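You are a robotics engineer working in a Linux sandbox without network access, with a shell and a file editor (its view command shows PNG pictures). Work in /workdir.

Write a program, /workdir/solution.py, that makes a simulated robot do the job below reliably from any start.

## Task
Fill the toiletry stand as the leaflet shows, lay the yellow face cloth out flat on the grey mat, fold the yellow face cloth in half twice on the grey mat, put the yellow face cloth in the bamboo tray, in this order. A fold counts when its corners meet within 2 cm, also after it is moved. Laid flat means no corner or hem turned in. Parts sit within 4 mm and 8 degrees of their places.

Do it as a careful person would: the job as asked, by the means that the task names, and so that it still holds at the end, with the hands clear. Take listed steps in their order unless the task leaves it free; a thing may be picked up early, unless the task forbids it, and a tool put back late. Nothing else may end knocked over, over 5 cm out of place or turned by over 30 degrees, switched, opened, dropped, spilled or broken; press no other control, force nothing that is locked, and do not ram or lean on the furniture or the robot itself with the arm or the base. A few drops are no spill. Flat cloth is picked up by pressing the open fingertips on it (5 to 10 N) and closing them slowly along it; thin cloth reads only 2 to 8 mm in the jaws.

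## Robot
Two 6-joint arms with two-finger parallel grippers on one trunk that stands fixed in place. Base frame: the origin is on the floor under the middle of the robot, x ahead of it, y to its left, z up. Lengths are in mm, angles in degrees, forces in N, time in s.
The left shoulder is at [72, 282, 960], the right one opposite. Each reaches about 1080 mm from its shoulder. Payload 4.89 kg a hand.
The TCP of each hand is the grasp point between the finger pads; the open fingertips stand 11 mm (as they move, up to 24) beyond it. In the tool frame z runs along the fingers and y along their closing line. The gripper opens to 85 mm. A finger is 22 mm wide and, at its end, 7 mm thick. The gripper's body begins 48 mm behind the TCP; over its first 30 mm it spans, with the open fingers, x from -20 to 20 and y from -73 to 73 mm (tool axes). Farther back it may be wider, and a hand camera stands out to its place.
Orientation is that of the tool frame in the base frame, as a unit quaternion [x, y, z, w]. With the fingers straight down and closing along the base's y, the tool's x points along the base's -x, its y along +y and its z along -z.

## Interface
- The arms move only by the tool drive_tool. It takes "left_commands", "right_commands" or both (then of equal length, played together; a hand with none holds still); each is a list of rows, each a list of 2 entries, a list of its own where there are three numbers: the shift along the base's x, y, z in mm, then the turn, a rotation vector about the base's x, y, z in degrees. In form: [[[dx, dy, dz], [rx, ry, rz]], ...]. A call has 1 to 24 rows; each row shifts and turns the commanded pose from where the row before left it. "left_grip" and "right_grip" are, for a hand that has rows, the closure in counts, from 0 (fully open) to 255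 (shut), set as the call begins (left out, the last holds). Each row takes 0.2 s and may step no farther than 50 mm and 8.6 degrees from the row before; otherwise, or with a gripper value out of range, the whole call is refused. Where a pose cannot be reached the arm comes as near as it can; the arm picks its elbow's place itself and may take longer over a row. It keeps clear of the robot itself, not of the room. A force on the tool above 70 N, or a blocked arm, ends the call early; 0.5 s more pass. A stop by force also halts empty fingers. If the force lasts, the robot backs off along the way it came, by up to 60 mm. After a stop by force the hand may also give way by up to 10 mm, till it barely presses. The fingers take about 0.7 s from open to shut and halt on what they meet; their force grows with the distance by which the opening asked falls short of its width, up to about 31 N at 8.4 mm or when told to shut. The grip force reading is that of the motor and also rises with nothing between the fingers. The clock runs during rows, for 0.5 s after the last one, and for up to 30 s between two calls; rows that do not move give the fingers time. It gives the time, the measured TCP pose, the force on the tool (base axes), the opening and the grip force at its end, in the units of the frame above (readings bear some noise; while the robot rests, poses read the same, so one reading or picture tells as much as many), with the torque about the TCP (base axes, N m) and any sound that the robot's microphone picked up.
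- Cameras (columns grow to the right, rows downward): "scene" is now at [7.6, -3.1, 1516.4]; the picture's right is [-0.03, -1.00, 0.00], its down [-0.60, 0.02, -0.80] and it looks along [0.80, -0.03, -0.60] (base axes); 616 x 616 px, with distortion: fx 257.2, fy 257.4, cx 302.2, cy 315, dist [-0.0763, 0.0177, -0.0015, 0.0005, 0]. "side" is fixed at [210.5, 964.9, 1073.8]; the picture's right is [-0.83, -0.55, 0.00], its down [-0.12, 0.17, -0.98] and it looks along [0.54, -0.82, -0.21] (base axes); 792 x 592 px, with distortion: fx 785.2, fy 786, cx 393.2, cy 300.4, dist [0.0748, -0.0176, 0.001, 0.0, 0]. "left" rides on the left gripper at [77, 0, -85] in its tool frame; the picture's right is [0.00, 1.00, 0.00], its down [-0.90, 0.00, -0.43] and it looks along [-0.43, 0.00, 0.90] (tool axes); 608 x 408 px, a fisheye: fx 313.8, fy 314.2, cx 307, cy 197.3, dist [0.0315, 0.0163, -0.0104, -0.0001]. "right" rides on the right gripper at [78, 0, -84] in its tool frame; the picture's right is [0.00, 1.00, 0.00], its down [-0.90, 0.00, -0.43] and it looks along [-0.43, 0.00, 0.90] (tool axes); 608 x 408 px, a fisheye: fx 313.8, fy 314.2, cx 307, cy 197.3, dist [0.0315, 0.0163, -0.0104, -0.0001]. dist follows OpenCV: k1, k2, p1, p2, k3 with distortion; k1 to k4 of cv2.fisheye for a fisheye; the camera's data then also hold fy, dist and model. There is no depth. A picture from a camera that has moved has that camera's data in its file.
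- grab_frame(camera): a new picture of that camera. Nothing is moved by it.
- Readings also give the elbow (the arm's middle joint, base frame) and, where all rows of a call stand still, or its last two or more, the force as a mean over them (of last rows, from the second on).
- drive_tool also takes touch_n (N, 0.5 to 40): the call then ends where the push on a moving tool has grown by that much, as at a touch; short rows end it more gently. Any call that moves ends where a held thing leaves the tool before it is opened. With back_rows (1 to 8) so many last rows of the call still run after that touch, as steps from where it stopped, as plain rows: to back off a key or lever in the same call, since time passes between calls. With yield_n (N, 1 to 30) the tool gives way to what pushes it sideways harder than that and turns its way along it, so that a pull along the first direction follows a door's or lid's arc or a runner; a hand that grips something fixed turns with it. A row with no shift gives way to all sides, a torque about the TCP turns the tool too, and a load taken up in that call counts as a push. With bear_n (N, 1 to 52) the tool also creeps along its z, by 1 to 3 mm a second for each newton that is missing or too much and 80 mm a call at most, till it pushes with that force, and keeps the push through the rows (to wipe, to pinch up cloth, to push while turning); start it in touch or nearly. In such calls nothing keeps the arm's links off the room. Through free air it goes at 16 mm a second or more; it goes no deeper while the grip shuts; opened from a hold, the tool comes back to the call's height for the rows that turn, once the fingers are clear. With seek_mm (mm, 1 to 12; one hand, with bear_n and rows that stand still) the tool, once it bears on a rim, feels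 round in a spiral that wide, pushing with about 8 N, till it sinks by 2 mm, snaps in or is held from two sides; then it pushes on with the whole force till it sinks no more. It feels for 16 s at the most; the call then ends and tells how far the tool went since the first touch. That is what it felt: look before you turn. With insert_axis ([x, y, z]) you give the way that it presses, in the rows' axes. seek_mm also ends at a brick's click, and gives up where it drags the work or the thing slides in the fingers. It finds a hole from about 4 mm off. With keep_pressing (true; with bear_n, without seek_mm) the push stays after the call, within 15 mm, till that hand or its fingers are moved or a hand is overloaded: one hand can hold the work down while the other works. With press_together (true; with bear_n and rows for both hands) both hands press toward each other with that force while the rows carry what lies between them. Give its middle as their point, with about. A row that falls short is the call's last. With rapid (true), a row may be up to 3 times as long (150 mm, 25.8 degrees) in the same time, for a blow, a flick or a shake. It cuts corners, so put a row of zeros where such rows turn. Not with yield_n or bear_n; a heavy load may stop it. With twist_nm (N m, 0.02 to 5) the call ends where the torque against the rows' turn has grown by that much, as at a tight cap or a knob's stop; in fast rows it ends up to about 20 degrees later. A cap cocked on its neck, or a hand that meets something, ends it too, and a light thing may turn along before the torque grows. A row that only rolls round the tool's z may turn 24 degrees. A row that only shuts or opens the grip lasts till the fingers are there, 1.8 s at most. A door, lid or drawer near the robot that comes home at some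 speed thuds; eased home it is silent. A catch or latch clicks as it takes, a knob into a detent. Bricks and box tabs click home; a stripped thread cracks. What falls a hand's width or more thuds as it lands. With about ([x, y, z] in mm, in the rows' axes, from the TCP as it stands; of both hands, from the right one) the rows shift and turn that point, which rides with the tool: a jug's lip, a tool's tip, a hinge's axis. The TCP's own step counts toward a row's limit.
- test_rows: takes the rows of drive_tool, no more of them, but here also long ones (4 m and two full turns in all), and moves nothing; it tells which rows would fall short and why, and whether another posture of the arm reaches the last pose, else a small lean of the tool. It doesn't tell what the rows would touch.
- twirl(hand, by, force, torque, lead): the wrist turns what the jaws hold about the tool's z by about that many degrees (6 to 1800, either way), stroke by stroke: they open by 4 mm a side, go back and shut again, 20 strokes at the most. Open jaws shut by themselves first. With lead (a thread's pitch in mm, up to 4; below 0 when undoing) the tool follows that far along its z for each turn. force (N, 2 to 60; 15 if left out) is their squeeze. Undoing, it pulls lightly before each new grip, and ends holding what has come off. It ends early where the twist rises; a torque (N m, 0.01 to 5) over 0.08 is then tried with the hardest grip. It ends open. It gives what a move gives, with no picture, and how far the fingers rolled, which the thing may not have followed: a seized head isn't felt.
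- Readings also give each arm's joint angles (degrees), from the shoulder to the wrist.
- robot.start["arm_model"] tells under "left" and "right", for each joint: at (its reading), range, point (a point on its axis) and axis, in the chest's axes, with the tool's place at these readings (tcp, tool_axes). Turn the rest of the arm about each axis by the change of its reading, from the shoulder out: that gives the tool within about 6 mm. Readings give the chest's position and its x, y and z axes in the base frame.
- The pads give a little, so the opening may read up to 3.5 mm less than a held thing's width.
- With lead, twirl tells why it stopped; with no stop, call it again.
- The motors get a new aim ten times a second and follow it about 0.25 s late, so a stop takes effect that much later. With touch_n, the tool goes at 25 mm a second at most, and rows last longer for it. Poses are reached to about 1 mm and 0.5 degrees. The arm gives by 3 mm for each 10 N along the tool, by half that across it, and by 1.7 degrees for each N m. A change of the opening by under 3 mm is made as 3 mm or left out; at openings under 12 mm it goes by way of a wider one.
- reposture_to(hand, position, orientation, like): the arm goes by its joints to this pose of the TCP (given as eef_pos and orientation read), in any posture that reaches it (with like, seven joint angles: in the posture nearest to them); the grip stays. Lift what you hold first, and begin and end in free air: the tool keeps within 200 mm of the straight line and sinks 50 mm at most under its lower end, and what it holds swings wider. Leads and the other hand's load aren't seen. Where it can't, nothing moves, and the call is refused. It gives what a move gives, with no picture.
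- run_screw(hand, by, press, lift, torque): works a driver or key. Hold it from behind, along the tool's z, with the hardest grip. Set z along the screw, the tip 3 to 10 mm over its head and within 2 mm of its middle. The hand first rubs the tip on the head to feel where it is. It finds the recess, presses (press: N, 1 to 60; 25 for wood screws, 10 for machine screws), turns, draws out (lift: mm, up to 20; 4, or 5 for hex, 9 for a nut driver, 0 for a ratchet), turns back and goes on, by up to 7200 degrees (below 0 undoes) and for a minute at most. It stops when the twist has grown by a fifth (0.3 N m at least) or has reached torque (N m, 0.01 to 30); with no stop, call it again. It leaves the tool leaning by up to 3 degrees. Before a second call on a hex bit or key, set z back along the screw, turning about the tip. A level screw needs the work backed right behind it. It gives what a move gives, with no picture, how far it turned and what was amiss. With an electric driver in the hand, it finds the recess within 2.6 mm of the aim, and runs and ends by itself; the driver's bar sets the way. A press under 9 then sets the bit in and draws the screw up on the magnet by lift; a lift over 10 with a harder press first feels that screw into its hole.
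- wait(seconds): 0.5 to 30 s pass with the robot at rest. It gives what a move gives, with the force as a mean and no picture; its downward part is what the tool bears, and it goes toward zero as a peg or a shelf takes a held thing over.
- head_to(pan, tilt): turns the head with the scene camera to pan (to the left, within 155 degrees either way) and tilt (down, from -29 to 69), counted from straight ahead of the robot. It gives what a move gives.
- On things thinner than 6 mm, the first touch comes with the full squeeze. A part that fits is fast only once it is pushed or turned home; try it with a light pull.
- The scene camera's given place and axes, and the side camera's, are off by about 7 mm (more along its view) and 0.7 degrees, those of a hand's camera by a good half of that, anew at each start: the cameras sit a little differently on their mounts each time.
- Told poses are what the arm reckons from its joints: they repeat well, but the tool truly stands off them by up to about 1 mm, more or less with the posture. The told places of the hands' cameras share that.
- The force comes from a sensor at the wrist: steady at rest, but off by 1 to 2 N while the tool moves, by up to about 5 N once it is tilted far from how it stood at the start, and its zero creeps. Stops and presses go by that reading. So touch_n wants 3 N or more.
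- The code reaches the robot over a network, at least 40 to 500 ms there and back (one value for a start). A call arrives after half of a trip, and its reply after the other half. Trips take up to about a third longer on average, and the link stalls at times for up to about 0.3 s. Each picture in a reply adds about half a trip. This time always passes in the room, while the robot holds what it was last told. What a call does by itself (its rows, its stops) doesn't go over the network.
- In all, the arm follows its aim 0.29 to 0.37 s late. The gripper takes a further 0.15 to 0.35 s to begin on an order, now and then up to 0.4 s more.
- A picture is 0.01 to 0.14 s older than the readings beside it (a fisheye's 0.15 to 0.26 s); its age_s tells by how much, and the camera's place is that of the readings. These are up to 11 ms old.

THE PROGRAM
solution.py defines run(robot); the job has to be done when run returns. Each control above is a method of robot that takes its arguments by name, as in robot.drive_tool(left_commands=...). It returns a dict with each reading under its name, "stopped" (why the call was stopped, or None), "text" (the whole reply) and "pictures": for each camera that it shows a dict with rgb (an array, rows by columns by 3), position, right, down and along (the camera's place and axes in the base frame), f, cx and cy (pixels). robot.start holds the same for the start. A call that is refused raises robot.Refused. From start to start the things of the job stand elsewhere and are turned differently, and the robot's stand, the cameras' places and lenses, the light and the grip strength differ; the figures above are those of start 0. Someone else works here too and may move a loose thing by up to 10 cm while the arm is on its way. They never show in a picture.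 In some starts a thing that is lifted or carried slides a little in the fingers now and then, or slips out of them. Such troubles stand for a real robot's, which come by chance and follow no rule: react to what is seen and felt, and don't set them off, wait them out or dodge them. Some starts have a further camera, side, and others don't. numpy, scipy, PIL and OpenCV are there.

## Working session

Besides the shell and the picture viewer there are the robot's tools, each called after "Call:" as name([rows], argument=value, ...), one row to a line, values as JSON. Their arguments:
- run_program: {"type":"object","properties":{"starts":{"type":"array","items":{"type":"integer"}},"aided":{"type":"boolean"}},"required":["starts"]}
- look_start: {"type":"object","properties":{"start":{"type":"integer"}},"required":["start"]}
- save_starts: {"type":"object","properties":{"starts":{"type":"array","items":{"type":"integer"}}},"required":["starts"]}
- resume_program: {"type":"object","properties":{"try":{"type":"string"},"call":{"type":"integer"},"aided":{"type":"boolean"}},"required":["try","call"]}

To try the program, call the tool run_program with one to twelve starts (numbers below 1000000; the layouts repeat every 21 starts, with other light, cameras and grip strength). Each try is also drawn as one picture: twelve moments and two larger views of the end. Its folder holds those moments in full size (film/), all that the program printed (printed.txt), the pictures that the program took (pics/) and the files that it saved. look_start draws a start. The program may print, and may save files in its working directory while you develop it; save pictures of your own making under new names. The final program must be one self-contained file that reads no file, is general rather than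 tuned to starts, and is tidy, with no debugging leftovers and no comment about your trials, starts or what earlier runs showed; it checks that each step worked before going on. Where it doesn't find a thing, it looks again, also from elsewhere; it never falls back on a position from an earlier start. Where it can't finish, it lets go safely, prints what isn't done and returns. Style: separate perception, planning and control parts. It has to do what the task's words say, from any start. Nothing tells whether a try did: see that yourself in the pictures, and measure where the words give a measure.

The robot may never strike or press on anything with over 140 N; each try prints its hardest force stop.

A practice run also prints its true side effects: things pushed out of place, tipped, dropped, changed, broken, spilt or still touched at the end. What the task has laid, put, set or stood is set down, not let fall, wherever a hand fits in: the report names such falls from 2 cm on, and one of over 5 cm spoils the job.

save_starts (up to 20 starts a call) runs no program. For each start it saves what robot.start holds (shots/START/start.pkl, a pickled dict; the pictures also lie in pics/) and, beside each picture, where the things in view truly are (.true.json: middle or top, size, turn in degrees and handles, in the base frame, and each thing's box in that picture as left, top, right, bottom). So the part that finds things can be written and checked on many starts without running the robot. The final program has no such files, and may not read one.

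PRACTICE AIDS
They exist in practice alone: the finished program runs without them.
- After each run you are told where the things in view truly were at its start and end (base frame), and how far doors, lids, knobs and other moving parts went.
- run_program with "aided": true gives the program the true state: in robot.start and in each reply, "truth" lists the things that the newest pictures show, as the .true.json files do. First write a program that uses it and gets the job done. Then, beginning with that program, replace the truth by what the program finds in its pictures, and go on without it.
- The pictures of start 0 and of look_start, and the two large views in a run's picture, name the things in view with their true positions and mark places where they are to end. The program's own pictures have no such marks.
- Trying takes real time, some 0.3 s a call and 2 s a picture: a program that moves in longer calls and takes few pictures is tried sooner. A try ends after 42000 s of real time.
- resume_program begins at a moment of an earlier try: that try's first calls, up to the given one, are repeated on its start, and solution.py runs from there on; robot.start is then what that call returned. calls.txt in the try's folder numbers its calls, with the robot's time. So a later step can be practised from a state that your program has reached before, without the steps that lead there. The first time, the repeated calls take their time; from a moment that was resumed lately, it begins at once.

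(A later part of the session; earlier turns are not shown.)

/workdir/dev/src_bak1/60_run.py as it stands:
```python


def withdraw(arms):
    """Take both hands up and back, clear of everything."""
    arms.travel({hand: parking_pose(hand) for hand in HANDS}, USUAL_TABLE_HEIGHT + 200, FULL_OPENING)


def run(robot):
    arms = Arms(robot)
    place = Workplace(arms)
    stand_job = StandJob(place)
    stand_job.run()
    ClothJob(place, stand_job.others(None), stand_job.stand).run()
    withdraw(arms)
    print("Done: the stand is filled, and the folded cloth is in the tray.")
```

```bash
cd /workdir/dev; cat src/54_cloth.py src/60_run.py
```

```text
class ClothJob:
    """Spreads the cloth on the mat, folds it twice and lays it in the tray."""

    MOST_STEPS = 120
    WIDEST_GAP = 20.0                # between a fold's corners
    SHORTFALL = (10.0, 16.5)         # the most by which the first fold's upper layer may end short: ahead, sideways
    MARGIN = 3.0                     # kept to these limits for the camera's error; it shrinks as the steps run out
    PRESS = 7.0
    EMPTY, FOUR_LAYERS = 1.5, 7.0    # the least that the jaws read with one layer and with four

    def __init__(self, place, bodies, stand):
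        self.place, self.arms, self.mat = place, place.arms, place.mat
        self.bodies, self.stand, self.tray = bodies, stand, None
        self.safe_height, self.margin = place.table_z + 170, self.MARGIN
        self.shunned, self.stretchings = [], 0    # places not to pinch again at once; stretchings in a row

    @property
    def around(self):
        return Surroundings(self.mat, self.place.edge, self.bodies, [self.stand] + walls_of(self.tray))

    def run(self):
        """Look at the cloth and do the step that is due, till it lies folded in the tray."""
        self.locate_tray()
        folds = 0
        for step in range(self.MOST_STEPS):
            self.margin = np.interp(step / self.MOST_STEPS, [0.2, 0.8], [self.MARGIN, 0])
            cloth = self.locate_cloth(layers=2 ** folds)
            if folds == 2 and self.is_folded_twice(cloth, -self.mat.axes.sum(0)):
                if self.take_to_tray(cloth):
                    return
                folds = 0
            elif folds and self.is_folded_once(cloth):
                folds = 1 + self.fold(cloth, plan_second_fold(cloth, self.around), 30)
            elif judge_flat(cloth, self.mat):
                self.shunned, self.stretchings = [], 0
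                folds = int(self.fold(cloth, plan_first_fold(cloth, self.around), 25))
            else:
                folds = 0
                self.spread(cloth)
        raise Trouble("the cloth does not stay flat or folded")

    # Looking

    def aside(self, hand):
        return self.place.above_mat(-200, 430 * SIDE[hand], 300)

    def stand_aside(self, hands):
        for hand in hands:
            if norm(self.arms.pose(hand).pos - self.aside(hand).pos) > 20:
                self.arms.travel({hand: self.aside(hand)}, self.safe_height)

    def view_from(self, hand, pose):
        """A picture from a pose, with the other hand out of the way."""
        self.arms.travel({hand: pose, OTHER[hand]: self.aside(OTHER[hand])}, self.safe_height, FULL_OPENING)
        return self.arms.look(hand)

    def locate_tray(self):
        for lookout in ((-60, -330, 360), (-120, -300, 300), (-40, -420, 360), (0, -240, 360), (-120, -450, 300)):
            view = self.view_from("right", self.place.above_mat(*lookout))
            self.tray = find_tray(view, self.place.region(0, -350, (700, 700)))
            if self.tray:
                return
        raise Trouble("the tray is not to be seen")

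    def over_mat(self):
        return self.place.above_mat(-110, 10, 375, 0, (6, 0))

    def locate_cloth(self, layers):
        """The cloth: on the mat, or else wherever it lies."""
        z = self.mat.z + CLOTH_THICKNESS * (layers - 0.4)
        cloth = find_cloth(self.view_from("left", self.over_mat()), z)
        if cloth and cloth.is_whole and self.mat.outside_by(cloth.centre) < 0:
            return cloth
        for lookout in ((40, -330, 330), (-170, -330, 360), (40, -100, 360), (-40, -520, 360), (-170, 100, 360)):
            cloth = cloth or find_cloth(self.view_from("right", self.place.above_mat(*lookout)), z)
        if cloth is None:
            raise Trouble("the cloth is not to be seen")
        for _ in range(3):
            hand = "left" if cloth.centre[1] > 0 else "right"
            cloth = find_cloth(self.view_from(hand, Pose(at_height(cloth.centre - [70, 0], z + 330))), z) or cloth
            if cloth.is_whole:
                break
        return cloth

    def ends_at(self, hand, cloth, direction):
        """Where the layers end at the corner that lies farthest in a direction, seen from close above."""
        corner, after, _, before = cloth.corners_from(direction)
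        inward = unit(unit(after - corner) + unit(before - corner))
        return find_layer_ends(self.view_from(hand, plan_close_look(corner, inward, cloth.z)), corner, inward, cloth.z)

    def is_folded_once(self, cloth):
        """An upper layer that falls short is refused early, since the second fold would hide its corners.
        The near side's length tells of a lower corner that the upper layer overshoots and hides."""
        def meets(hand):
            outward = self.mat.axes * [[-1], [SIDE[hand]]]
            ends = self.ends_at(hand, cloth, outward.sum(0))
            return (judge_meeting(ends, self.WIDEST_GAP)
                    and ((ends - ends[0]) @ outward.T + self.margin < self.SHORTFALL).all())

        return judge_folded(cloth, 2, 1) and cloth.sides[1] < CLOTH_SIDE + 14 and all(map(meets, HANDS))

    def is_folded_twice(self, cloth, toward_loose_corner):
        return (judge_folded(cloth, 2, 2)
                and judge_meeting(self.ends_at("right", cloth, toward_loose_corner), self.WIDEST_GAP - self.margin))

    # Handling

    def holding(self, hands):
        return [hand for hand in hands if self.EMPTY < self.arms.opening(hand) < 30]

    def pinch(self, pinch, cloth):
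        """Press the open fingertips on the cloth and close them along it. Says whether all hold cloth."""
        hands = list(pinch.poses)
        self.stand_aside([hand for hand in HANDS if hand not in hands + self.holding(HANDS)])
        above = {hand: pose.up(45) for hand, pose in pinch.poses.items()}
        if self.arms.travel(above, self.safe_height, pinch.opening) or not judge_unmoved(self.arms.look(hands[0]), cloth):
            return False
        down = {hand: [pose] for hand, pose in pinch.poses.items()}
        if self.arms.move(down, step=5, touch_n=self.PRESS) == "fell short":
            return False
        for _ in range(4):
            self.arms.bear(hands, self.PRESS)
            if all(self.arms.force(hand)[2] > 0.6 * self.PRESS for hand in hands):
                break
        for opening in pinch.gathering:
            self.arms.move({hand: [self.arms.pose(hand).moved(pinch.advance)] for hand in hands},
                           dict.fromkeys(hands, opening), settle=1, bear_n=self.PRESS)
        self.arms.set_opening(hands, 0)
        self.arms.move({hand: [self.arms.pose(hand).up(14)] for hand in hands}, step=7, settle=1)
        return self.holding(hands) == hands

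    def lead(self, ways, step=22):
        """Move hands that hold the cloth. Says whether they got there and still hold it."""
        return not self.arms.move(ways, step=step, settle=1) and self.holding(ways) == list(ways)

    def release(self, hands, opening=40):
        """Open the fingers and draw them out of the cloth, backward along their length and up."""
        self.arms.set_opening(hands, opening)
        ways = {}
        for hand in hands:
            pose = self.arms.pose(hand)
            back = at_height(-pose.axes[:2, 2], 0)
            ways[hand] = [pose.moved(30 * back).up(25), pose.moved(60 * back).up(120)]
        self.arms.move(ways, step=20)

    def give_up_hold(self):
        """Let go of the cloth; if it hangs from a hand or is held beside the mat, first lay it on the mat."""
        hands = self.holding(HANDS)
        places = [tips_of(self.arms.pose(hand)) for hand in hands]
        if any(place[2] > self.mat.z + 70 or self.mat.outside_by(place) > 0 for place in places):
            hand = hands[-1]
            self.release([OTHER[hand]])
            self.stand_aside([OTHER[hand]])
            pose = self.arms.pose(hand)
            way = [self.place.above_mat(x, SIDE[hand] * y, height, pose.yaw)
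                   for x, y, height in ((50, -40, 400), (-100, 100, 55))]
            self.arms.go(hand, pose.at(at_height(pose.pos, self.mat.z + 400)), *way, step=25)
            self.release([hand])
        else:
            self.release(HANDS)

    # The steps

    def spread(self, cloth):
        """Lift the cloth and lay it on the mat flatter than it was: by two corners if they show, else by a tip."""
        pinch = plan_corner_pair(cloth, self.around, self.shunned) if self.stretchings < 3 else None
        tip, tip_pinch = plan_first_tip(cloth, self.around, self.shunned) or (None, None)
        self.stretchings = self.stretchings + 1 if pinch else 0
        if pinch:
            done = self.pinch(pinch, cloth) and self.stretch(away=True)
        elif tip:
            pinch = tip_pinch
            done = self.pinch(pinch, cloth) and self.unfurl(tip)
        else:
            pinch = plan_middle_pinch(cloth, self.around)
            if pinch is None:
                raise Trouble("the cloth lies where the hands cannot pinch it")
            done = self.pinch(pinch, cloth) and self.lead({hand: [pose.up(100)] for hand, pose in pinch.poses.items()})
        if done:
            self.shunned = [tips_of(self.arms.pose(hand))[:2] for hand in self.holding(HANDS)]
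        else:
            self.shunned = self.shunned[-4:] + [tips_of(pose)[:2] for pose in pinch.poses.values()]
        self.give_up_hold()

    def stretch(self, away):
        """Let the cloth hang between both hands and lay it on the mat."""
        def poses():
            return {hand: self.arms.pose(hand) for hand in HANDS}

        if not self.lead(plan_stretching(poses(), self.mat, away)[0], 30):
            return False
        slack = CLOTH_SIDE - 2 * FROM_SIDE + 6 - norm(tips_of(poses()["left"]) - tips_of(poses()["right"]))
        if slack > 0:
            apart = {hand: [pose.moved([0, SIDE[hand] * slack / 2, 0])] for hand, pose in poses().items()}
            self.arms.move(apart, step=1.5, touch_n=3)
        return self.lead(plan_stretching(poses(), self.mat, away)[1], 25)

    def unfurl(self, tip):
        """Draw the cloth out across the mat by one tip; then take it by a second one too, and stretch it."""
        hanging, laying = plan_unfurling(self.arms.pose("right"), tip, self.mat, self.tray)
        if not (self.lead({"right": hanging}, 35) and self.lead({"right": laying}, 25)):
            return False
        self.arms.travel({"left": self.over_mat()}, self.safe_height, FULL_OPENING)
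        cloth = find_cloth(self.arms.look("left"), self.mat.z + 3)
        pinch = cloth and plan_second_tip(cloth, self.arms.pose("right").pos[:2], self.around)
        return pinch is None or self.pinch(pinch, cloth) and self.stretch(away=False)

    def fold(self, cloth, plan, opening):
        """Carry a fold out and open the fingers so far. Says whether they took the cloth all the way."""
        if plan is None:
            self.spread(cloth)
            return False
        pinch, ways = plan
        if not (self.pinch(pinch, cloth) and self.lead(ways, 20)):
            self.give_up_hold()
            return False
        self.release(list(ways), opening)
        return True

    def push(self, way):
        """Set the open fingertips down behind the folded cloth and push it over the mat."""
        self.stand_aside(["left"])
        self.arms.travel({"right": way[0].up(42)}, self.safe_height, FULL_OPENING)
        if not self.arms.go("right", way[0].up(1), step=4, touch_n=4):
            self.arms.go("right", *way, step=7, settle=1)
        pose = self.arms.pose("right")
        pose = pose.moved(at_height(12 * heading(pose.yaw), 3))
        self.arms.go("right", pose, pose.up(60), step=20)

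    def grip_at_edge(self, grip):
        """Take the overhanging corner from above and below; the lower finger comes from beneath it, as it may droop.
        Says whether the jaws hold all four layers."""
        before, beneath = (grip.moved(at_height(run * unit(grip.lean), -10)) for run in (-70, 9))
        self.arms.travel({"right": before}, self.safe_height, FULL_OPENING)
        if not self.arms.go("right", beneath, step=5, touch_n=6, settle=1):
            self.arms.set_opening(["right"], 58)
            self.arms.go("right", grip, step=5, settle=1)
            self.arms.set_opening(["right"], 0)
            if self.FOUR_LAYERS < self.arms.opening("right") < 30:
                return True
            self.arms.set_opening(["right"], FULL_OPENING)
        self.arms.go("right", before, step=10)
        return False

    def pick_folded(self, cloth):
        """Push the corner where all layers end over the table's edge, and take it there. Gives the grip, or None."""
        quarter = cloth.corners_from(-self.mat.axes.sum(0))
        for _ in range(5):
            way = plan_push(quarter, self.around)
            if plan_edge_grip(quarter, self.around) is None:
                self.push(way)
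            self.locate_tray()
            view = self.view_from("right", Pose(way[-1].pos + at_height(-70 * heading(way[-1].yaw), 217)))
            cloth = find_cloth(view, self.mat.z + 10)
            if not (cloth and judge_folded(cloth, 2, 2)):
                return None
            quarter = cloth.corners_from(-heading(way[-1].yaw + 45))
            grip = plan_edge_grip(quarter, self.around)
            if grip and self.grip_at_edge(grip):
                return grip
        return None

    def take_to_tray(self, cloth):
        """Lay the folded cloth in the tray. Says whether it lies in there, still folded."""
        grip = self.pick_folded(cloth)
        if grip is None:
            return False
        lifting, laying = plan_carry(grip, self.tray, self.mat)
        if not (self.lead(lifting, 20) and self.lead(laying, 16)):
            self.give_up_hold()
            return False
        self.arms.set_opening(["right"], 36)
        pose = self.arms.pose("right")
        back = pose.moved(-50 * pose.axes[:, 2])
        self.arms.go("right", back, back.up(80), step=12)
        self.locate_tray()
        view = self.view_from("right", Pose(at_height(self.tray.centre - [50, 0], self.tray.z + 185)))
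        cloth = find_cloth(view, self.tray.z - 5)
        return bool(cloth and self.tray.outside_by(cloth.outline).max() < 0 and self.is_folded_twice(cloth, -pose.lean))


def withdraw(arms):
    """Set down whatever a hand still holds, then take both hands up and back, clear of everything."""
    for hand in HANDS:
        pose = arms.pose(hand)
        if arms.is_gripping(hand):
            arms.go(hand, pose.at(at_height(pose.pos, USUAL_TABLE_HEIGHT + 20)), step=5, touch_n=4)
            arms.set_opening([hand], min(FULL_OPENING, arms.opening(hand) + 25))
            arms.go(hand, arms.pose(hand).up(120), step=25)
    arms.travel({hand: parking_pose(hand) for hand in HANDS}, USUAL_TABLE_HEIGHT + 200, FULL_OPENING)


def run(robot):
    arms = Arms(robot)
    to_do = ["fill the toiletry stand", "lay the cloth flat, fold it twice and put it in the tray"]
    try:
        place = Workplace(arms)
        stand_job = StandJob(place)
        stand_job.run()
        to_do.pop(0)
        ClothJob(place, stand_job.others(None), stand_job.stand).run()
        print("Done: the stand is filled, and the folded cloth lies in the tray.")
    except (Trouble, robot.Refused) as reason:
        print(f"Stopped: {reason}. Not done: {'; '.join(to_do)}.")
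    try:
        withdraw(arms)
    except robot.Refused as reason:
        print(f"The hands are not withdrawn: {reason}")
```

```bash
cd /workdir/dev; cat src/10_base.py src/15_things.py src/20_view.py
```

```text
"""Fill the toiletry stand, then spread the face cloth, fold it twice and put it in the tray.

Lengths are in mm, angles in degrees and forces in N, all in the robot's base frame.
The parts of this file: geometry, what is known of the things, perception, planning, control, the job.
"""
from dataclasses import dataclass, replace
from functools import cached_property
from itertools import chain, combinations, product

import cv2
import numpy as np
from scipy.ndimage import gaussian_filter1d, map_coordinates, maximum_filter1d, minimum_filter1d
from scipy.optimize import least_squares
from scipy.spatial.transform import Rotation


class Trouble(Exception):
    """The job cannot go on."""


# ======================================================================================================
# Geometry
# ======================================================================================================

HANDS = ("left", "right")
SIDE = {"left": 1, "right": -1}
OTHER = {"left": "right", "right": "left"}
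FINGERS_DOWN = Rotation.from_quat([0, 1, 0, 0])
UP = np.array([0.0, 0.0, 1.0])
SQUARE_NORMALS = np.array([[1, 0], [0, 1], [-1, 0], [0, -1]])
norm = np.linalg.norm


def unit(vector):
    vector = np.asarray(vector, float)
    return vector / np.maximum(norm(vector, axis=-1, keepdims=True), 1e-9)


def heading(angle):
    angle = np.radians(angle)
    return np.stack([np.cos(angle), np.sin(angle)], -1)


def bearing(vector):
    return float(np.degrees(np.arctan2(vector[1], vector[0])))


def wrap(angle, period=360.0):
    return (angle + period / 2) % period - period / 2


def cross(a, b):
    return a[..., 0] * b[..., 1] - a[..., 1] * b[..., 0]


def left_of(vector):
    return np.stack([-vector[..., 1], vector[..., 0]], -1)


def at_height(xy, z):
    """Points of the plan, lifted to a height."""
    xy = np.asarray(xy, float)[..., :2]
    return np.concatenate([xy, np.broadcast_to(z, xy.shape[:-1])[..., None]], -1)


def line_through(points):
    middle = points.mean(0)
    return middle, np.linalg.svd(points - middle, full_matrices=False)[2][0]


def crossing(line, other):
    (point, direction), (other_point, other_direction) = line, other
    return point + direction * cross(other_point - point, other_direction) / cross(direction, other_direction)


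def tilting(lean):
    return Rotation.from_rotvec([lean[1], -lean[0], 0], degrees=True)


class Pose:
    """A hand's TCP. From fingers down and closing along y, it turns by yaw and then leans:
    the lean is a vector in the plan that says where the fingers point and by how many degrees."""

    def __init__(self, pos, yaw=0.0, lean=(0.0, 0.0)):
        self.pos, self.yaw, self.lean = np.array(pos, float), float(yaw), np.array(lean, float)

    @classmethod
    def from_reading(cls, pos, quaternion, yaw_near):
        rotation = Rotation.from_quat(quaternion)
        along = rotation.as_matrix()[:, 2]
        lean = heading(bearing(along)) * np.degrees(np.arccos(np.clip(-along[2], -1, 1)))
        yaw = (tilting(lean).inv() * rotation * FINGERS_DOWN.inv()).as_rotvec(degrees=True)[2]
        return cls(pos, yaw_near + wrap(yaw - yaw_near), lean)

    @cached_property
    def rotation(self):
        return tilting(self.lean) * Rotation.from_euler("z", self.yaw, degrees=True) * FINGERS_DOWN

    @cached_property
    def axes(self):
        return self.rotation.as_matrix()

    def to_base(self, points):
        return self.pos + np.asarray(points, float) @ self.axes.T

    def to_tool(self, points):
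        return (np.asarray(points, float) - self.pos) @ self.axes

    def moved(self, shift):
        return Pose(self.pos + shift, self.yaw, self.lean)

    def up(self, rise):
        return self.moved([0, 0, rise])

    def at(self, pos):
        return Pose(pos, self.yaw, self.lean)

    def turned(self, turn):
        return Pose.from_reading(self.pos, (turn * self.rotation).as_quat(), self.yaw)

    def toward(self, other, share):
        return Pose(self.pos + share * (other.pos - self.pos), self.yaw + share * (other.yaw - self.yaw),
                    self.lean + share * (other.lean - self.lean))


@dataclass(frozen=True)
class Rect:
    """A level rectangle: its middle, the bearing of its length, its length and width, its height."""
    centre: np.ndarray
    yaw: float
    size: np.ndarray
    z: float

    @property
    def axes(self):
        return heading(np.array([self.yaw, self.yaw + 90]))

    def to_base(self, local):
        return self.centre + np.asarray(local, float) @ self.axes

    def to_local(self, points):
        return (np.asarray(points, float)[..., :2] - self.centre) @ self.axes.T

    def outside_by(self, points):
        """How far points lie beyond the nearest side; negative inside."""
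        return (np.abs(self.to_local(points)) - self.size / 2).max(-1)

    @property
    def corners(self):
        return self.to_base(np.array([[1, 1], [-1, 1], [-1, -1], [1, -1]]) * self.size / 2)

    def rim(self, count, share=0.9):
        """Points along the four sides, and the outward normals there."""
        run = np.linspace(-share, share, count)[:, None]
        normals = np.repeat(SQUARE_NORMALS, count, axis=0)
        points = (normals + np.tile(run, (4, 1)) * left_of(normals)) * self.size / 2
        return self.to_base(points), normals @ self.axes


def enclosing_rect(points, z, yaw_near=0.0):
    """The smallest rectangle round the points, with its first axis within 45 degrees of yaw_near."""
    centre, size, yaw = cv2.minAreaRect(np.asarray(points, np.float32))
    if abs(wrap(yaw - yaw_near, 180)) > 45:
        size = size[::-1]
    return Rect(np.array(centre), yaw_near + wrap(yaw - yaw_near, 90), np.array(size), z)


# ------------------------------------------------------------------------------------------------------
# The arms and hands
# ------------------------------------------------------------------------------------------------------

ARM_BASE = {hand: np.array([60.0, 420.0 * SIDE[hand], 960.0]) for hand in HANDS}
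TOOL_LENGTH, WRIST_OFFSET, WRIST_LINK, LONGEST_SPAN = 242.0, 134.0, 100.0, 810.0
FULL_OPENING = 85.0
CAMERA_PLACE = (77.0, 0.0, -85.0)
YAW_RANGE = 155.0


def wrist_span(hand, pose):
    """The distance from shoulder to wrist that a pose needs."""
    along = pose.axes[:, 2]
    wrist = pose.pos - TOOL_LENGTH * along - ARM_BASE[hand]
    offset = np.degrees(np.arcsin(min(1.0, WRIST_OFFSET / norm(wrist[:2]))))
    outward = heading(bearing(wrist) + SIDE[hand] * offset)
    wrist = wrist - WRIST_LINK * unit(np.cross(along, at_height(left_of(outward), 0)))
    return float(np.hypot(wrist[:2] @ outward, wrist[2]))


def outward_from(hand, point):
    return unit(np.asarray(point)[:2] - ARM_BASE[hand][:2])


def yaw_is_possible(hand, point, yaw):
    return abs(yaw - bearing(outward_from(hand, point))) <= YAW_RANGE


def within_reach(hand, pose):
    """The pose, leaning away from the robot by as much more as the arm needs to get there."""
    if wrist_span(hand, pose) <= LONGEST_SPAN:
        return pose
    outward, low, high = outward_from(hand, pose.pos), 0.0, 50.0
    for _ in range(9):
        middle = (low + high) / 2
        if wrist_span(hand, Pose(pose.pos, pose.yaw, pose.lean + middle * outward)) <= LONGEST_SPAN:
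            high = middle
        else:
            low = middle
    return Pose(pose.pos, pose.yaw, pose.lean + high * outward)


def tip_length(opening):
    """How far the fingertips stand beyond the TCP."""
    return float(np.interp(opening, [0, 30, 50, 70, FULL_OPENING], [24, 23.5, 21, 16.5, 11]))


# ======================================================================================================
# What is known of the things
# ======================================================================================================

USUAL_TABLE_HEIGHT = 740.0   # where the survey begins; it measures the true height
MAT_THICKNESS = 3.0
STAND_SIZE, STAND_HEIGHT, HOLE_DEPTH = np.array([318.0, 72.0]), 22.0, 16.0
TRAY_SIZE, TRAY_HEIGHT, TRAY_FLOOR, TRAY_WALL = np.array([195.0, 195.0]), 26.0, 6.0, 7.0
CLOTH_SIDE, CLOTH_THICKNESS = 283.0, 5.0

# Log red/green, log blue/green and log lightness, each counted from the table's.
COLOURS = {"table": (0.0, 0.0, -0.1), "mat": (-0.08, 0.16, -0.6), "walnut": (0.38, -0.33, -1.15),
           "bamboo": (0.16, -0.33, -0.3), "blue": (-0.35, 0.42, -1.0), "orange": (0.45, -0.65, -0.55),
           "purple": (0.24, 0.62, -0.65), "green": (-0.46, -0.40, -0.7), "white": (-0.04, 0.12, -0.15),
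           "pink": (0.25, 0.17, -0.2)}
COLOUR_WEIGHTS = np.array([1, 1, 0.2])
CLOTH_YELLOWNESS = 0.48


@dataclass(frozen=True)
class Part:
    """A round part of the toiletry set."""
    name: str
    colour: str
    profile: tuple     # (height, radius) pairs of the coloured body
    hole: float        # its place along the stand, from the middle toward the mug's end
    seat: float        # how high its foot is above the table when it is in its place
    sinks: float       # how deep it then sits in its hole
    tip_height: float  # how high above its foot the fingertips take it
    cap: tuple = ()    # (height, radius) pairs of a white cap

    @property
    def radius(self):
        return max(radius for _, radius in self.profile)

    @property
    def height(self):
        return max(height for height, _ in self.profile + self.cap)


SEAT = STAND_HEIGHT - HOLE_DEPTH
BOTTLE, CAP = ((0, 14), (3, 15), (59, 15), (63.3, 13.5), (69.7, 9.5)), ((69.7, 9.5), (84.5, 9.4))
MUG = Part("mug", "blue", ((0, 25), (6, 25.3), (75.3, 25.3)), 121.5, SEAT, HOLE_DEPTH, 22)
LOTION = Part("lotion bottle", "orange", BOTTLE, 59.5, SEAT, HOLE_DEPTH, 22, CAP)
SHOWER_GEL = Part("shower gel bottle", "purple", BOTTLE, 5.5, SEAT, HOLE_DEPTH, 22, CAP)
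SHAMPOO = Part("shampoo bottle", "green", BOTTLE, -48.5, SEAT, HOLE_DEPTH, 22, CAP)
DISH = Part("soap dish", "white", ((0, 21), (20, 21.5), (20, 29), (33, 29)), -114.5, SEAT, HOLE_DEPTH, 19)
SOAP = Part("soap", "pink", ((0, 22), (17, 22.5), (21, 19.5)), DISH.hole, SEAT + 25.5, 7.5, 7)
LEAFLET_ORDER = (MUG, LOTION, SHOWER_GEL, SHAMPOO, DISH, SOAP)
STAND_PARTS = LEAFLET_ORDER[:-1]


@dataclass(frozen=True)
class Body:
    """A part somewhere in the room: the middle of its foot, the way its axis points, and how much of
    its height is hidden in a hole."""
    part: Part
    foot: np.ndarray
    axis: np.ndarray
    hidden: float = 0.0

    @property
    def solids(self):
        """Points on the coloured body and, if there is one, on the cap."""
        across = unit(np.cross(self.axis, [0.6, 0.8, 0.1]))
        ring = heading(np.arange(0, 360, 12)) @ [across, np.cross(self.axis, across)]
        return [np.concatenate([self.foot + max(height, self.hidden) * self.axis + radius * ring
                                for height, radius in profile])
                for profile in (self.part.profile, self.part.cap) if profile]

    @property
    def middle(self):
        return self.foot + self.axis * self.part.height / 2

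    @property
    def top(self):
        return max(solid[:, 2].max() for solid in self.solids)

    @property
    def tilt(self):
        return float(np.degrees(np.arccos(np.clip(self.axis[2], -1, 1))))

    def moved(self, shift):
        return replace(self, foot=self.foot + shift)

    def carried(self, old, new):
        """Where it is after the hand that holds it went from one pose to another."""
        return Body(self.part, new.to_base(old.to_tool(self.foot)), new.axes @ old.axes.T @ self.axis)

    def distance_to(self, points):
        along = (points - self.middle) @ self.axis
        across = norm(points - self.middle - along[:, None] * self.axis, axis=1)
        return np.hypot(np.maximum(across - self.part.radius, 0), np.maximum(np.abs(along) - self.part.height / 2, 0))


def standing(part, xy, z):
    return Body(part, at_height(xy, z), UP)


def seated(part, stand):
    """The part in its place in the stand."""
    foot = at_height(stand.to_base([part.hole, 0]), stand.z - STAND_HEIGHT + part.seat)
    return Body(part, foot, UP, max(0.0, STAND_HEIGHT - part.seat))


# ======================================================================================================
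# Perception
# ======================================================================================================

MOUNT_SPREAD = np.array([10, 10, 10, 1, 1, 1, 0.5, 0.5])
OVEREXPOSED = 230


class View:
    """A picture of a hand's fisheye camera, and what it takes to relate its pixels to the room.

    mount corrects the camera's told place and axes: three shifts and three turns in its own axes, then the
    arm's tilt about the base's x and y. white is the table's colour as this camera sees it, and mat is the
    grey mat once that is found."""

    def __init__(self, picture, hand_pose, opening, mount, white, mat):
        self.picture, self.hand_pose, self.opening = picture, hand_pose, opening
        self.white, self.mat = white, mat
        self.rgb = cv2.GaussianBlur(picture["rgb"].astype(np.float32), (0, 0), 0.7)
        self.focal = np.array([picture["f"], picture["fy"]])
        self.centre = np.array([picture["cx"], picture["cy"]])
        self._likenesses = {}
        self.remount(mount)

    def remount(self, mount):
        told = Rotation.from_matrix(np.transpose([self.picture[axis] for axis in ("right", "down", "along")]))
        self.origin = self.picture["position"] + told.apply(mount[:3])
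        turn, tilt = Rotation.from_rotvec([mount[3:6], [*mount[6:], 0]], degrees=True)
        self.axes = (tilt * told * turn).as_matrix()

    def _distortion(self, angle):
        return np.polyval([*self.picture["dist"][3::-1], 1], angle * angle)

    def project(self, points):
        local = (np.asarray(points, float) - self.origin) @ self.axes
        angle = np.minimum(np.arctan2(norm(local[..., :2], axis=-1), local[..., 2]), 1.4)
        return self.centre + self.focal * unit(local[..., :2]) * (angle * self._distortion(angle))[..., None]

    def rays(self, pixels):
        offset = (np.asarray(pixels, float) - self.centre) / self.focal
        angle = radius = norm(offset, axis=-1)
        for _ in range(6):
            angle = radius / self._distortion(angle)
        return at_height(unit(offset) * np.sin(angle)[..., None], np.cos(angle)) @ self.axes.T

    def to_plane(self, pixels, z):
        rays = self.rays(pixels)
        return self.origin[:2] + rays[..., :2] * ((z - self.origin[2]) / np.minimum(rays[..., 2], -0.05))[..., None]

    def sample(self, image, points):
        return pick(image, self.project(points))

    def scale_at(self, point):
        """Pixels to the millimetre at a point."""
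        return self.focal[0] / norm(point - self.origin)

    def shadow_of(self, solids, margin):
        """The pixels that convex solids, each given by its corners, cover."""
        mask = np.zeros(self.rgb.shape[:2], np.uint8)
        for points in solids:
            cv2.fillConvexPoly(mask, cv2.convexHull(np.round(self.project(points)).astype(np.int32)), 1)
        return cv2.dilate(mask, disc(margin)) > 0

    @cached_property
    def clear(self):
        """1 where the picture shows the room, 0 where the hand is in the way."""
        half, tip = self.opening / 2, tip_length(self.opening)
        boxes = [((-12, 12), (half, half + 8), (tip - 40, tip)),
                 ((-13, 13), (half + 3, half + 15), (tip - 58, tip - 24)),
                 ((-18, 18), (min(half, 20) + 10, half * 0.4 + 56), (-80, tip - 53)),
                 ((-20, 20), (0, 40), (-90, -56))]
        solids = [self.hand_pose.to_base(np.array(list(product(*box))) * [1, side, 1])
                  for box in boxes for side in (1, -1)]
        clear = ~self.shadow_of(solids, 5)
        clear[:2] = clear[-2:] = clear[:, :2] = clear[:, -2:] = False
        return clear.astype(np.float32)

    @cached_property
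    def lightness(self):
        return self.rgb.mean(-1)

    @cached_property
    def colour(self):
        """Each pixel's colour, in the terms of COLOURS."""
        tone = np.log((self.rgb + 6) / self.white)
        shade = np.log(self.lightness / np.percentile(self.lightness, 85) + 0.01)
        colour = np.dstack([tone[..., 0] - tone[..., 1], tone[..., 2] - tone[..., 1], shade])
        return (colour * COLOUR_WEIGHTS).astype(np.float32)

    def likeness(self, name):
        """From 0 to 1 for each pixel, and over 0.5 where this colour is nearer than any other known one."""
        if name not in self._likenesses:
            likeness = np.ones_like(self.lightness)
            for other, rival in COLOURS.items():
                if other != name:
                    apart = np.subtract(COLOURS[name], rival) * COLOUR_WEIGHTS
                    toward = (apart / (apart @ apart)).astype(np.float32)
                    nearness = self.colour @ toward - np.float32(rival * COLOUR_WEIGHTS @ toward)
                    if (name, other) == ("white", "mat"):  # off the mat, that grey is white in the shade
                        nearness[~self.shadow_of([at_height(self.mat.rim(8, 1.0)[0], self.mat.z)], 2)] = 1
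                    likeness = np.minimum(likeness, nearness)
            if name == "orange":  # where its red is overexposed, it fades to the colour of bamboo
                likeness = np.maximum(likeness, self.likeness("bamboo") * (self.rgb[..., 0] > OVEREXPOSED))
            self._likenesses[name] = np.maximum(likeness, 0)
        return self._likenesses[name]

    @cached_property
    def yellowness(self):
        red, green, blue = np.moveaxis(self.rgb, -1, 0)
        return (np.minimum(red, green) - blue) / (np.maximum(red, green) + 10)

    def clear_of(self, bodies):
        return self.clear * ~self.shadow_of([solid for body in bodies for solid in body.solids], 3)

    def level_edges(self, image, clear, points, normals, z, reach):
        """edges_between, across edges that lie in a level plane."""
        starts, ends = (self.project(at_height(points + way * reach * normals, z)) for way in (-1, 1))
        return edges_between(image, clear, starts, ends)


class Plan:
    """A square piece of a level plane as a view shows it: an image whose columns run along x, rows along y."""

    def __init__(self, view, centre, half, z, pitch=1.0):
        self.view, self.pitch, self.corner = view, pitch, np.asarray(centre, float)[:2] - half
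        run = np.arange(0, 2 * half, pitch)
        self.points = np.dstack(np.meshgrid(run, run)) + self.corner
        self.pixels = view.project(at_height(self.points, z)).astype(np.float32)

    def of(self, image):
        return cv2.remap(np.asarray(image, np.float32), self.pixels, None, cv2.INTER_LINEAR)

    def outlines(self, mask):
        """The outlines of the mask's patches, counter-clockwise, the largest first."""
        found, _ = cv2.findContours(mask.astype(np.uint8), cv2.RETR_EXTERNAL, cv2.CHAIN_APPROX_NONE)
        found = [c if cv2.contourArea(c, True) > 0 else c[::-1] for c in found]
        return [c[:, 0] * self.pitch + self.corner for c in sorted(found, key=cv2.contourArea, reverse=True)]


def pick(image, pixels):
    return map_coordinates(image, [pixels[..., 1], pixels[..., 0]], order=1, cval=0.0, output=np.float32)


def edges_between(image, clear, starts, ends):
    """The pixel on each line from start to end where the image falls most steeply (an RGB image: where its
    colour changes most), and the size of that step: NaN where the place is hidden."""
    run = np.linspace(0, 1, 33)
    probes = starts[:, None] + run[:, None] * (ends - starts)[:, None]
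    layers = np.array([pick(layer, probes) for layer in np.moveaxis(np.atleast_3d(image), -1, 0)])
    slopes = np.gradient(gaussian_filter1d(layers, 1.0, axis=2), axis=2)
    if len(layers) == 1:
        step = np.maximum(-slopes[0], 0)
    else:
        red, green, blue = slopes / (layers.mean(2, keepdims=True) + 6)
        step = norm(np.dstack([red - green, blue - green, (red + green + blue) / 3]) * COLOUR_WEIGHTS, axis=2)
    step *= np.abs(np.arange(len(run)) - step.argmax(1)[:, None]) <= 8
    weight = np.maximum(step - 0.5 * step.max(1, keepdims=True), 0) + 1e-9
    share = weight @ run / weight.sum(1)
    size = np.where(pick(clear, probes).min(1) > 0.5, step.sum(1) * (np.abs(share - 0.5) < 0.43), np.nan)
    return starts + share[:, None] * (ends - starts), size


def hull_of(points):
    """The corners of the convex hull, and the outward normal of the side that begins at each."""
    corners = points[cv2.convexHull(points.astype(np.float32), returnPoints=False)[:, 0]]
    return corners, -left_of(unit(np.roll(corners, -1, 0) - corners))


def along_hull(points, count):
    """Evenly spaced points on the convex hull, and the outward normals there."""
    corners, normals = hull_of(points)
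    sides = np.roll(corners, -1, 0) - corners
    ends = np.cumsum(norm(sides, axis=1))
    run = (np.arange(count) + 0.5) / count * ends[-1]
    side = np.searchsorted(ends, run)
    return corners[side] + sides[side] - unit(sides[side]) * (ends[side] - run)[:, None], normals[side]


def beyond_hull(points, probes):
    """How far the probes lie outside the points' convex hull; negative inside."""
    corners, normals = hull_of(points)
    return (probes @ normals.T - (corners * normals).sum(1)).max(1)


def disc(radius):
    return cv2.getStructuringElement(cv2.MORPH_ELLIPSE, (2 * radius + 1, 2 * radius + 1))


def opened(mask, radius):
    return cv2.morphologyEx(mask.astype(np.uint8), cv2.MORPH_OPEN, disc(radius))


def area_of(outline):
    return cv2.contourArea(np.asarray(outline, np.float32))


# ------------------------------------------------------------------------------------------------------
# The mat, which also serves to calibrate the cameras
# ------------------------------------------------------------------------------------------------------

def find_mat(view):
    """The mat as the most rectangular dark grey patch of about its size, or None."""
    z = USUAL_TABLE_HEIGHT + MAT_THICKNESS
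    plan = Plan(view, view.to_plane(view.centre, z), 600, z, pitch=3.0)
    lightness = plan.of(view.lightness) / np.percentile(view.lightness, 90)
    clear, yellowness = plan.of(view.clear) > 0.5, plan.of(view.yellowness)
    best, best_fill = None, 0.9
    for level, cast in product(np.arange(0.4, 0.85, 0.05), (0.0, 0.1, 0.2, 0.3)):
        for outline in plan.outlines(opened(clear & (yellowness < cast) & (lightness < level), 2))[:5]:
            rect = enclosing_rect(outline, z)
            if 290 < rect.size.min() and rect.size.max() < 430 and area_of(outline) / rect.size.prod() > best_fill:
                best, best_fill = rect, area_of(outline) / rect.size.prod()
    return best


def calibrate(views, mat):
    """Fit the mat and the cameras' mounts to the mat's edges, seen from many sides.
    views holds a list of views for each hand. Gives the mat and the mounts."""
    def unpack(values):
        return Rect(values[:2], values[2], values[3:5], values[5]), dict(zip(HANDS, np.split(values[6:], 2)))

    def misfit(values, seen):
        rect, mounts = unpack(values)
        errors = [mount / MOUNT_SPREAD for mount in mounts.values()]
        for hand, view, pixels in seen:
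            view.remount(mounts[hand])
            errors.append(rect.outside_by(view.to_plane(pixels, rect.z)) * 300 / (view.origin[2] - rect.z))
        return np.concatenate(errors)

    values = np.concatenate([mat.centre, [mat.yaw], mat.size, [mat.z], np.zeros(2 * len(MOUNT_SPREAD))])
    for reach in (18, 8, 4, 4):
        mat, mounts = unpack(values)
        seen = []
        for hand in HANDS:
            for view in views[hand]:
                view.remount(mounts[hand])
                pixels, fall = view.level_edges(-view.lightness, view.clear, *mat.rim(30), mat.z, reach)
                seen.append((hand, view, pixels[fall > 20]))
        values = least_squares(misfit, values, args=(seen,), loss="cauchy", f_scale=reach / 8, x_scale="jac").x
    return unpack(values)


def table_colour(views, mat):
    """The table's colour just beside the mat."""
    points, normals = mat.rim(30)
    points = at_height(points + 12 * normals, mat.z - MAT_THICKNESS)
    colours = np.concatenate([
        np.stack([view.sample(view.rgb[..., i], points) for i in range(3)], -1)[view.sample(view.clear, points) > 0.5]
        for view in views]) + 6
    return np.median(colours / colours[:, 1:2], axis=0)


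@dataclass(frozen=True)
class Edge:
    """The table's near edge: a point on it, and the direction from there into the table."""
    point: np.ndarray
    inward: np.ndarray

    def overhang(self, points):
        return (self.point - np.asarray(points, float)[..., :2]) @ self.inward


def find_table_edge(views, mat):
    """The line in front of the mat along which the table's colour ends."""
    z, points = mat.z - MAT_THICKNESS, []
    run = np.arange(6.0, 150.0)
    probes = mat.to_base(np.dstack(np.meshgrid(-mat.size[0] / 2 - run, np.linspace(-0.5, 0.5, 25) * mat.size[1])))
    for view in views:
        colours = np.stack([view.sample(layer, at_height(probes, z)) for layer in np.moveaxis(view.colour, -1, 0)], -1)
        change = norm(gaussian_filter1d(colours, 1.0, axis=1) - colours[:, :4].mean(1, keepdims=True), axis=2)
        ends = np.arange(len(probes)), (change > 0.06).argmax(1)
        visible = np.minimum.accumulate(view.sample(view.clear, at_height(probes, z)), axis=1) > 0.5
        points.extend(probes[ends][visible[ends] & (ends[1] > 0)])
    if len(points) < len(probes):
        raise Trouble("the table's edge is not to be seen")
    local = mat.to_local(points)
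    line = least_squares(lambda line: np.polyval(line, local[:, 1]) - local[:, 0], [0, np.median(local[:, 0])],
                         loss="cauchy", f_scale=1.5).x
    return Edge(mat.to_base([line[1], 0]), unit([1, -line[0]]) @ mat.axes)
```

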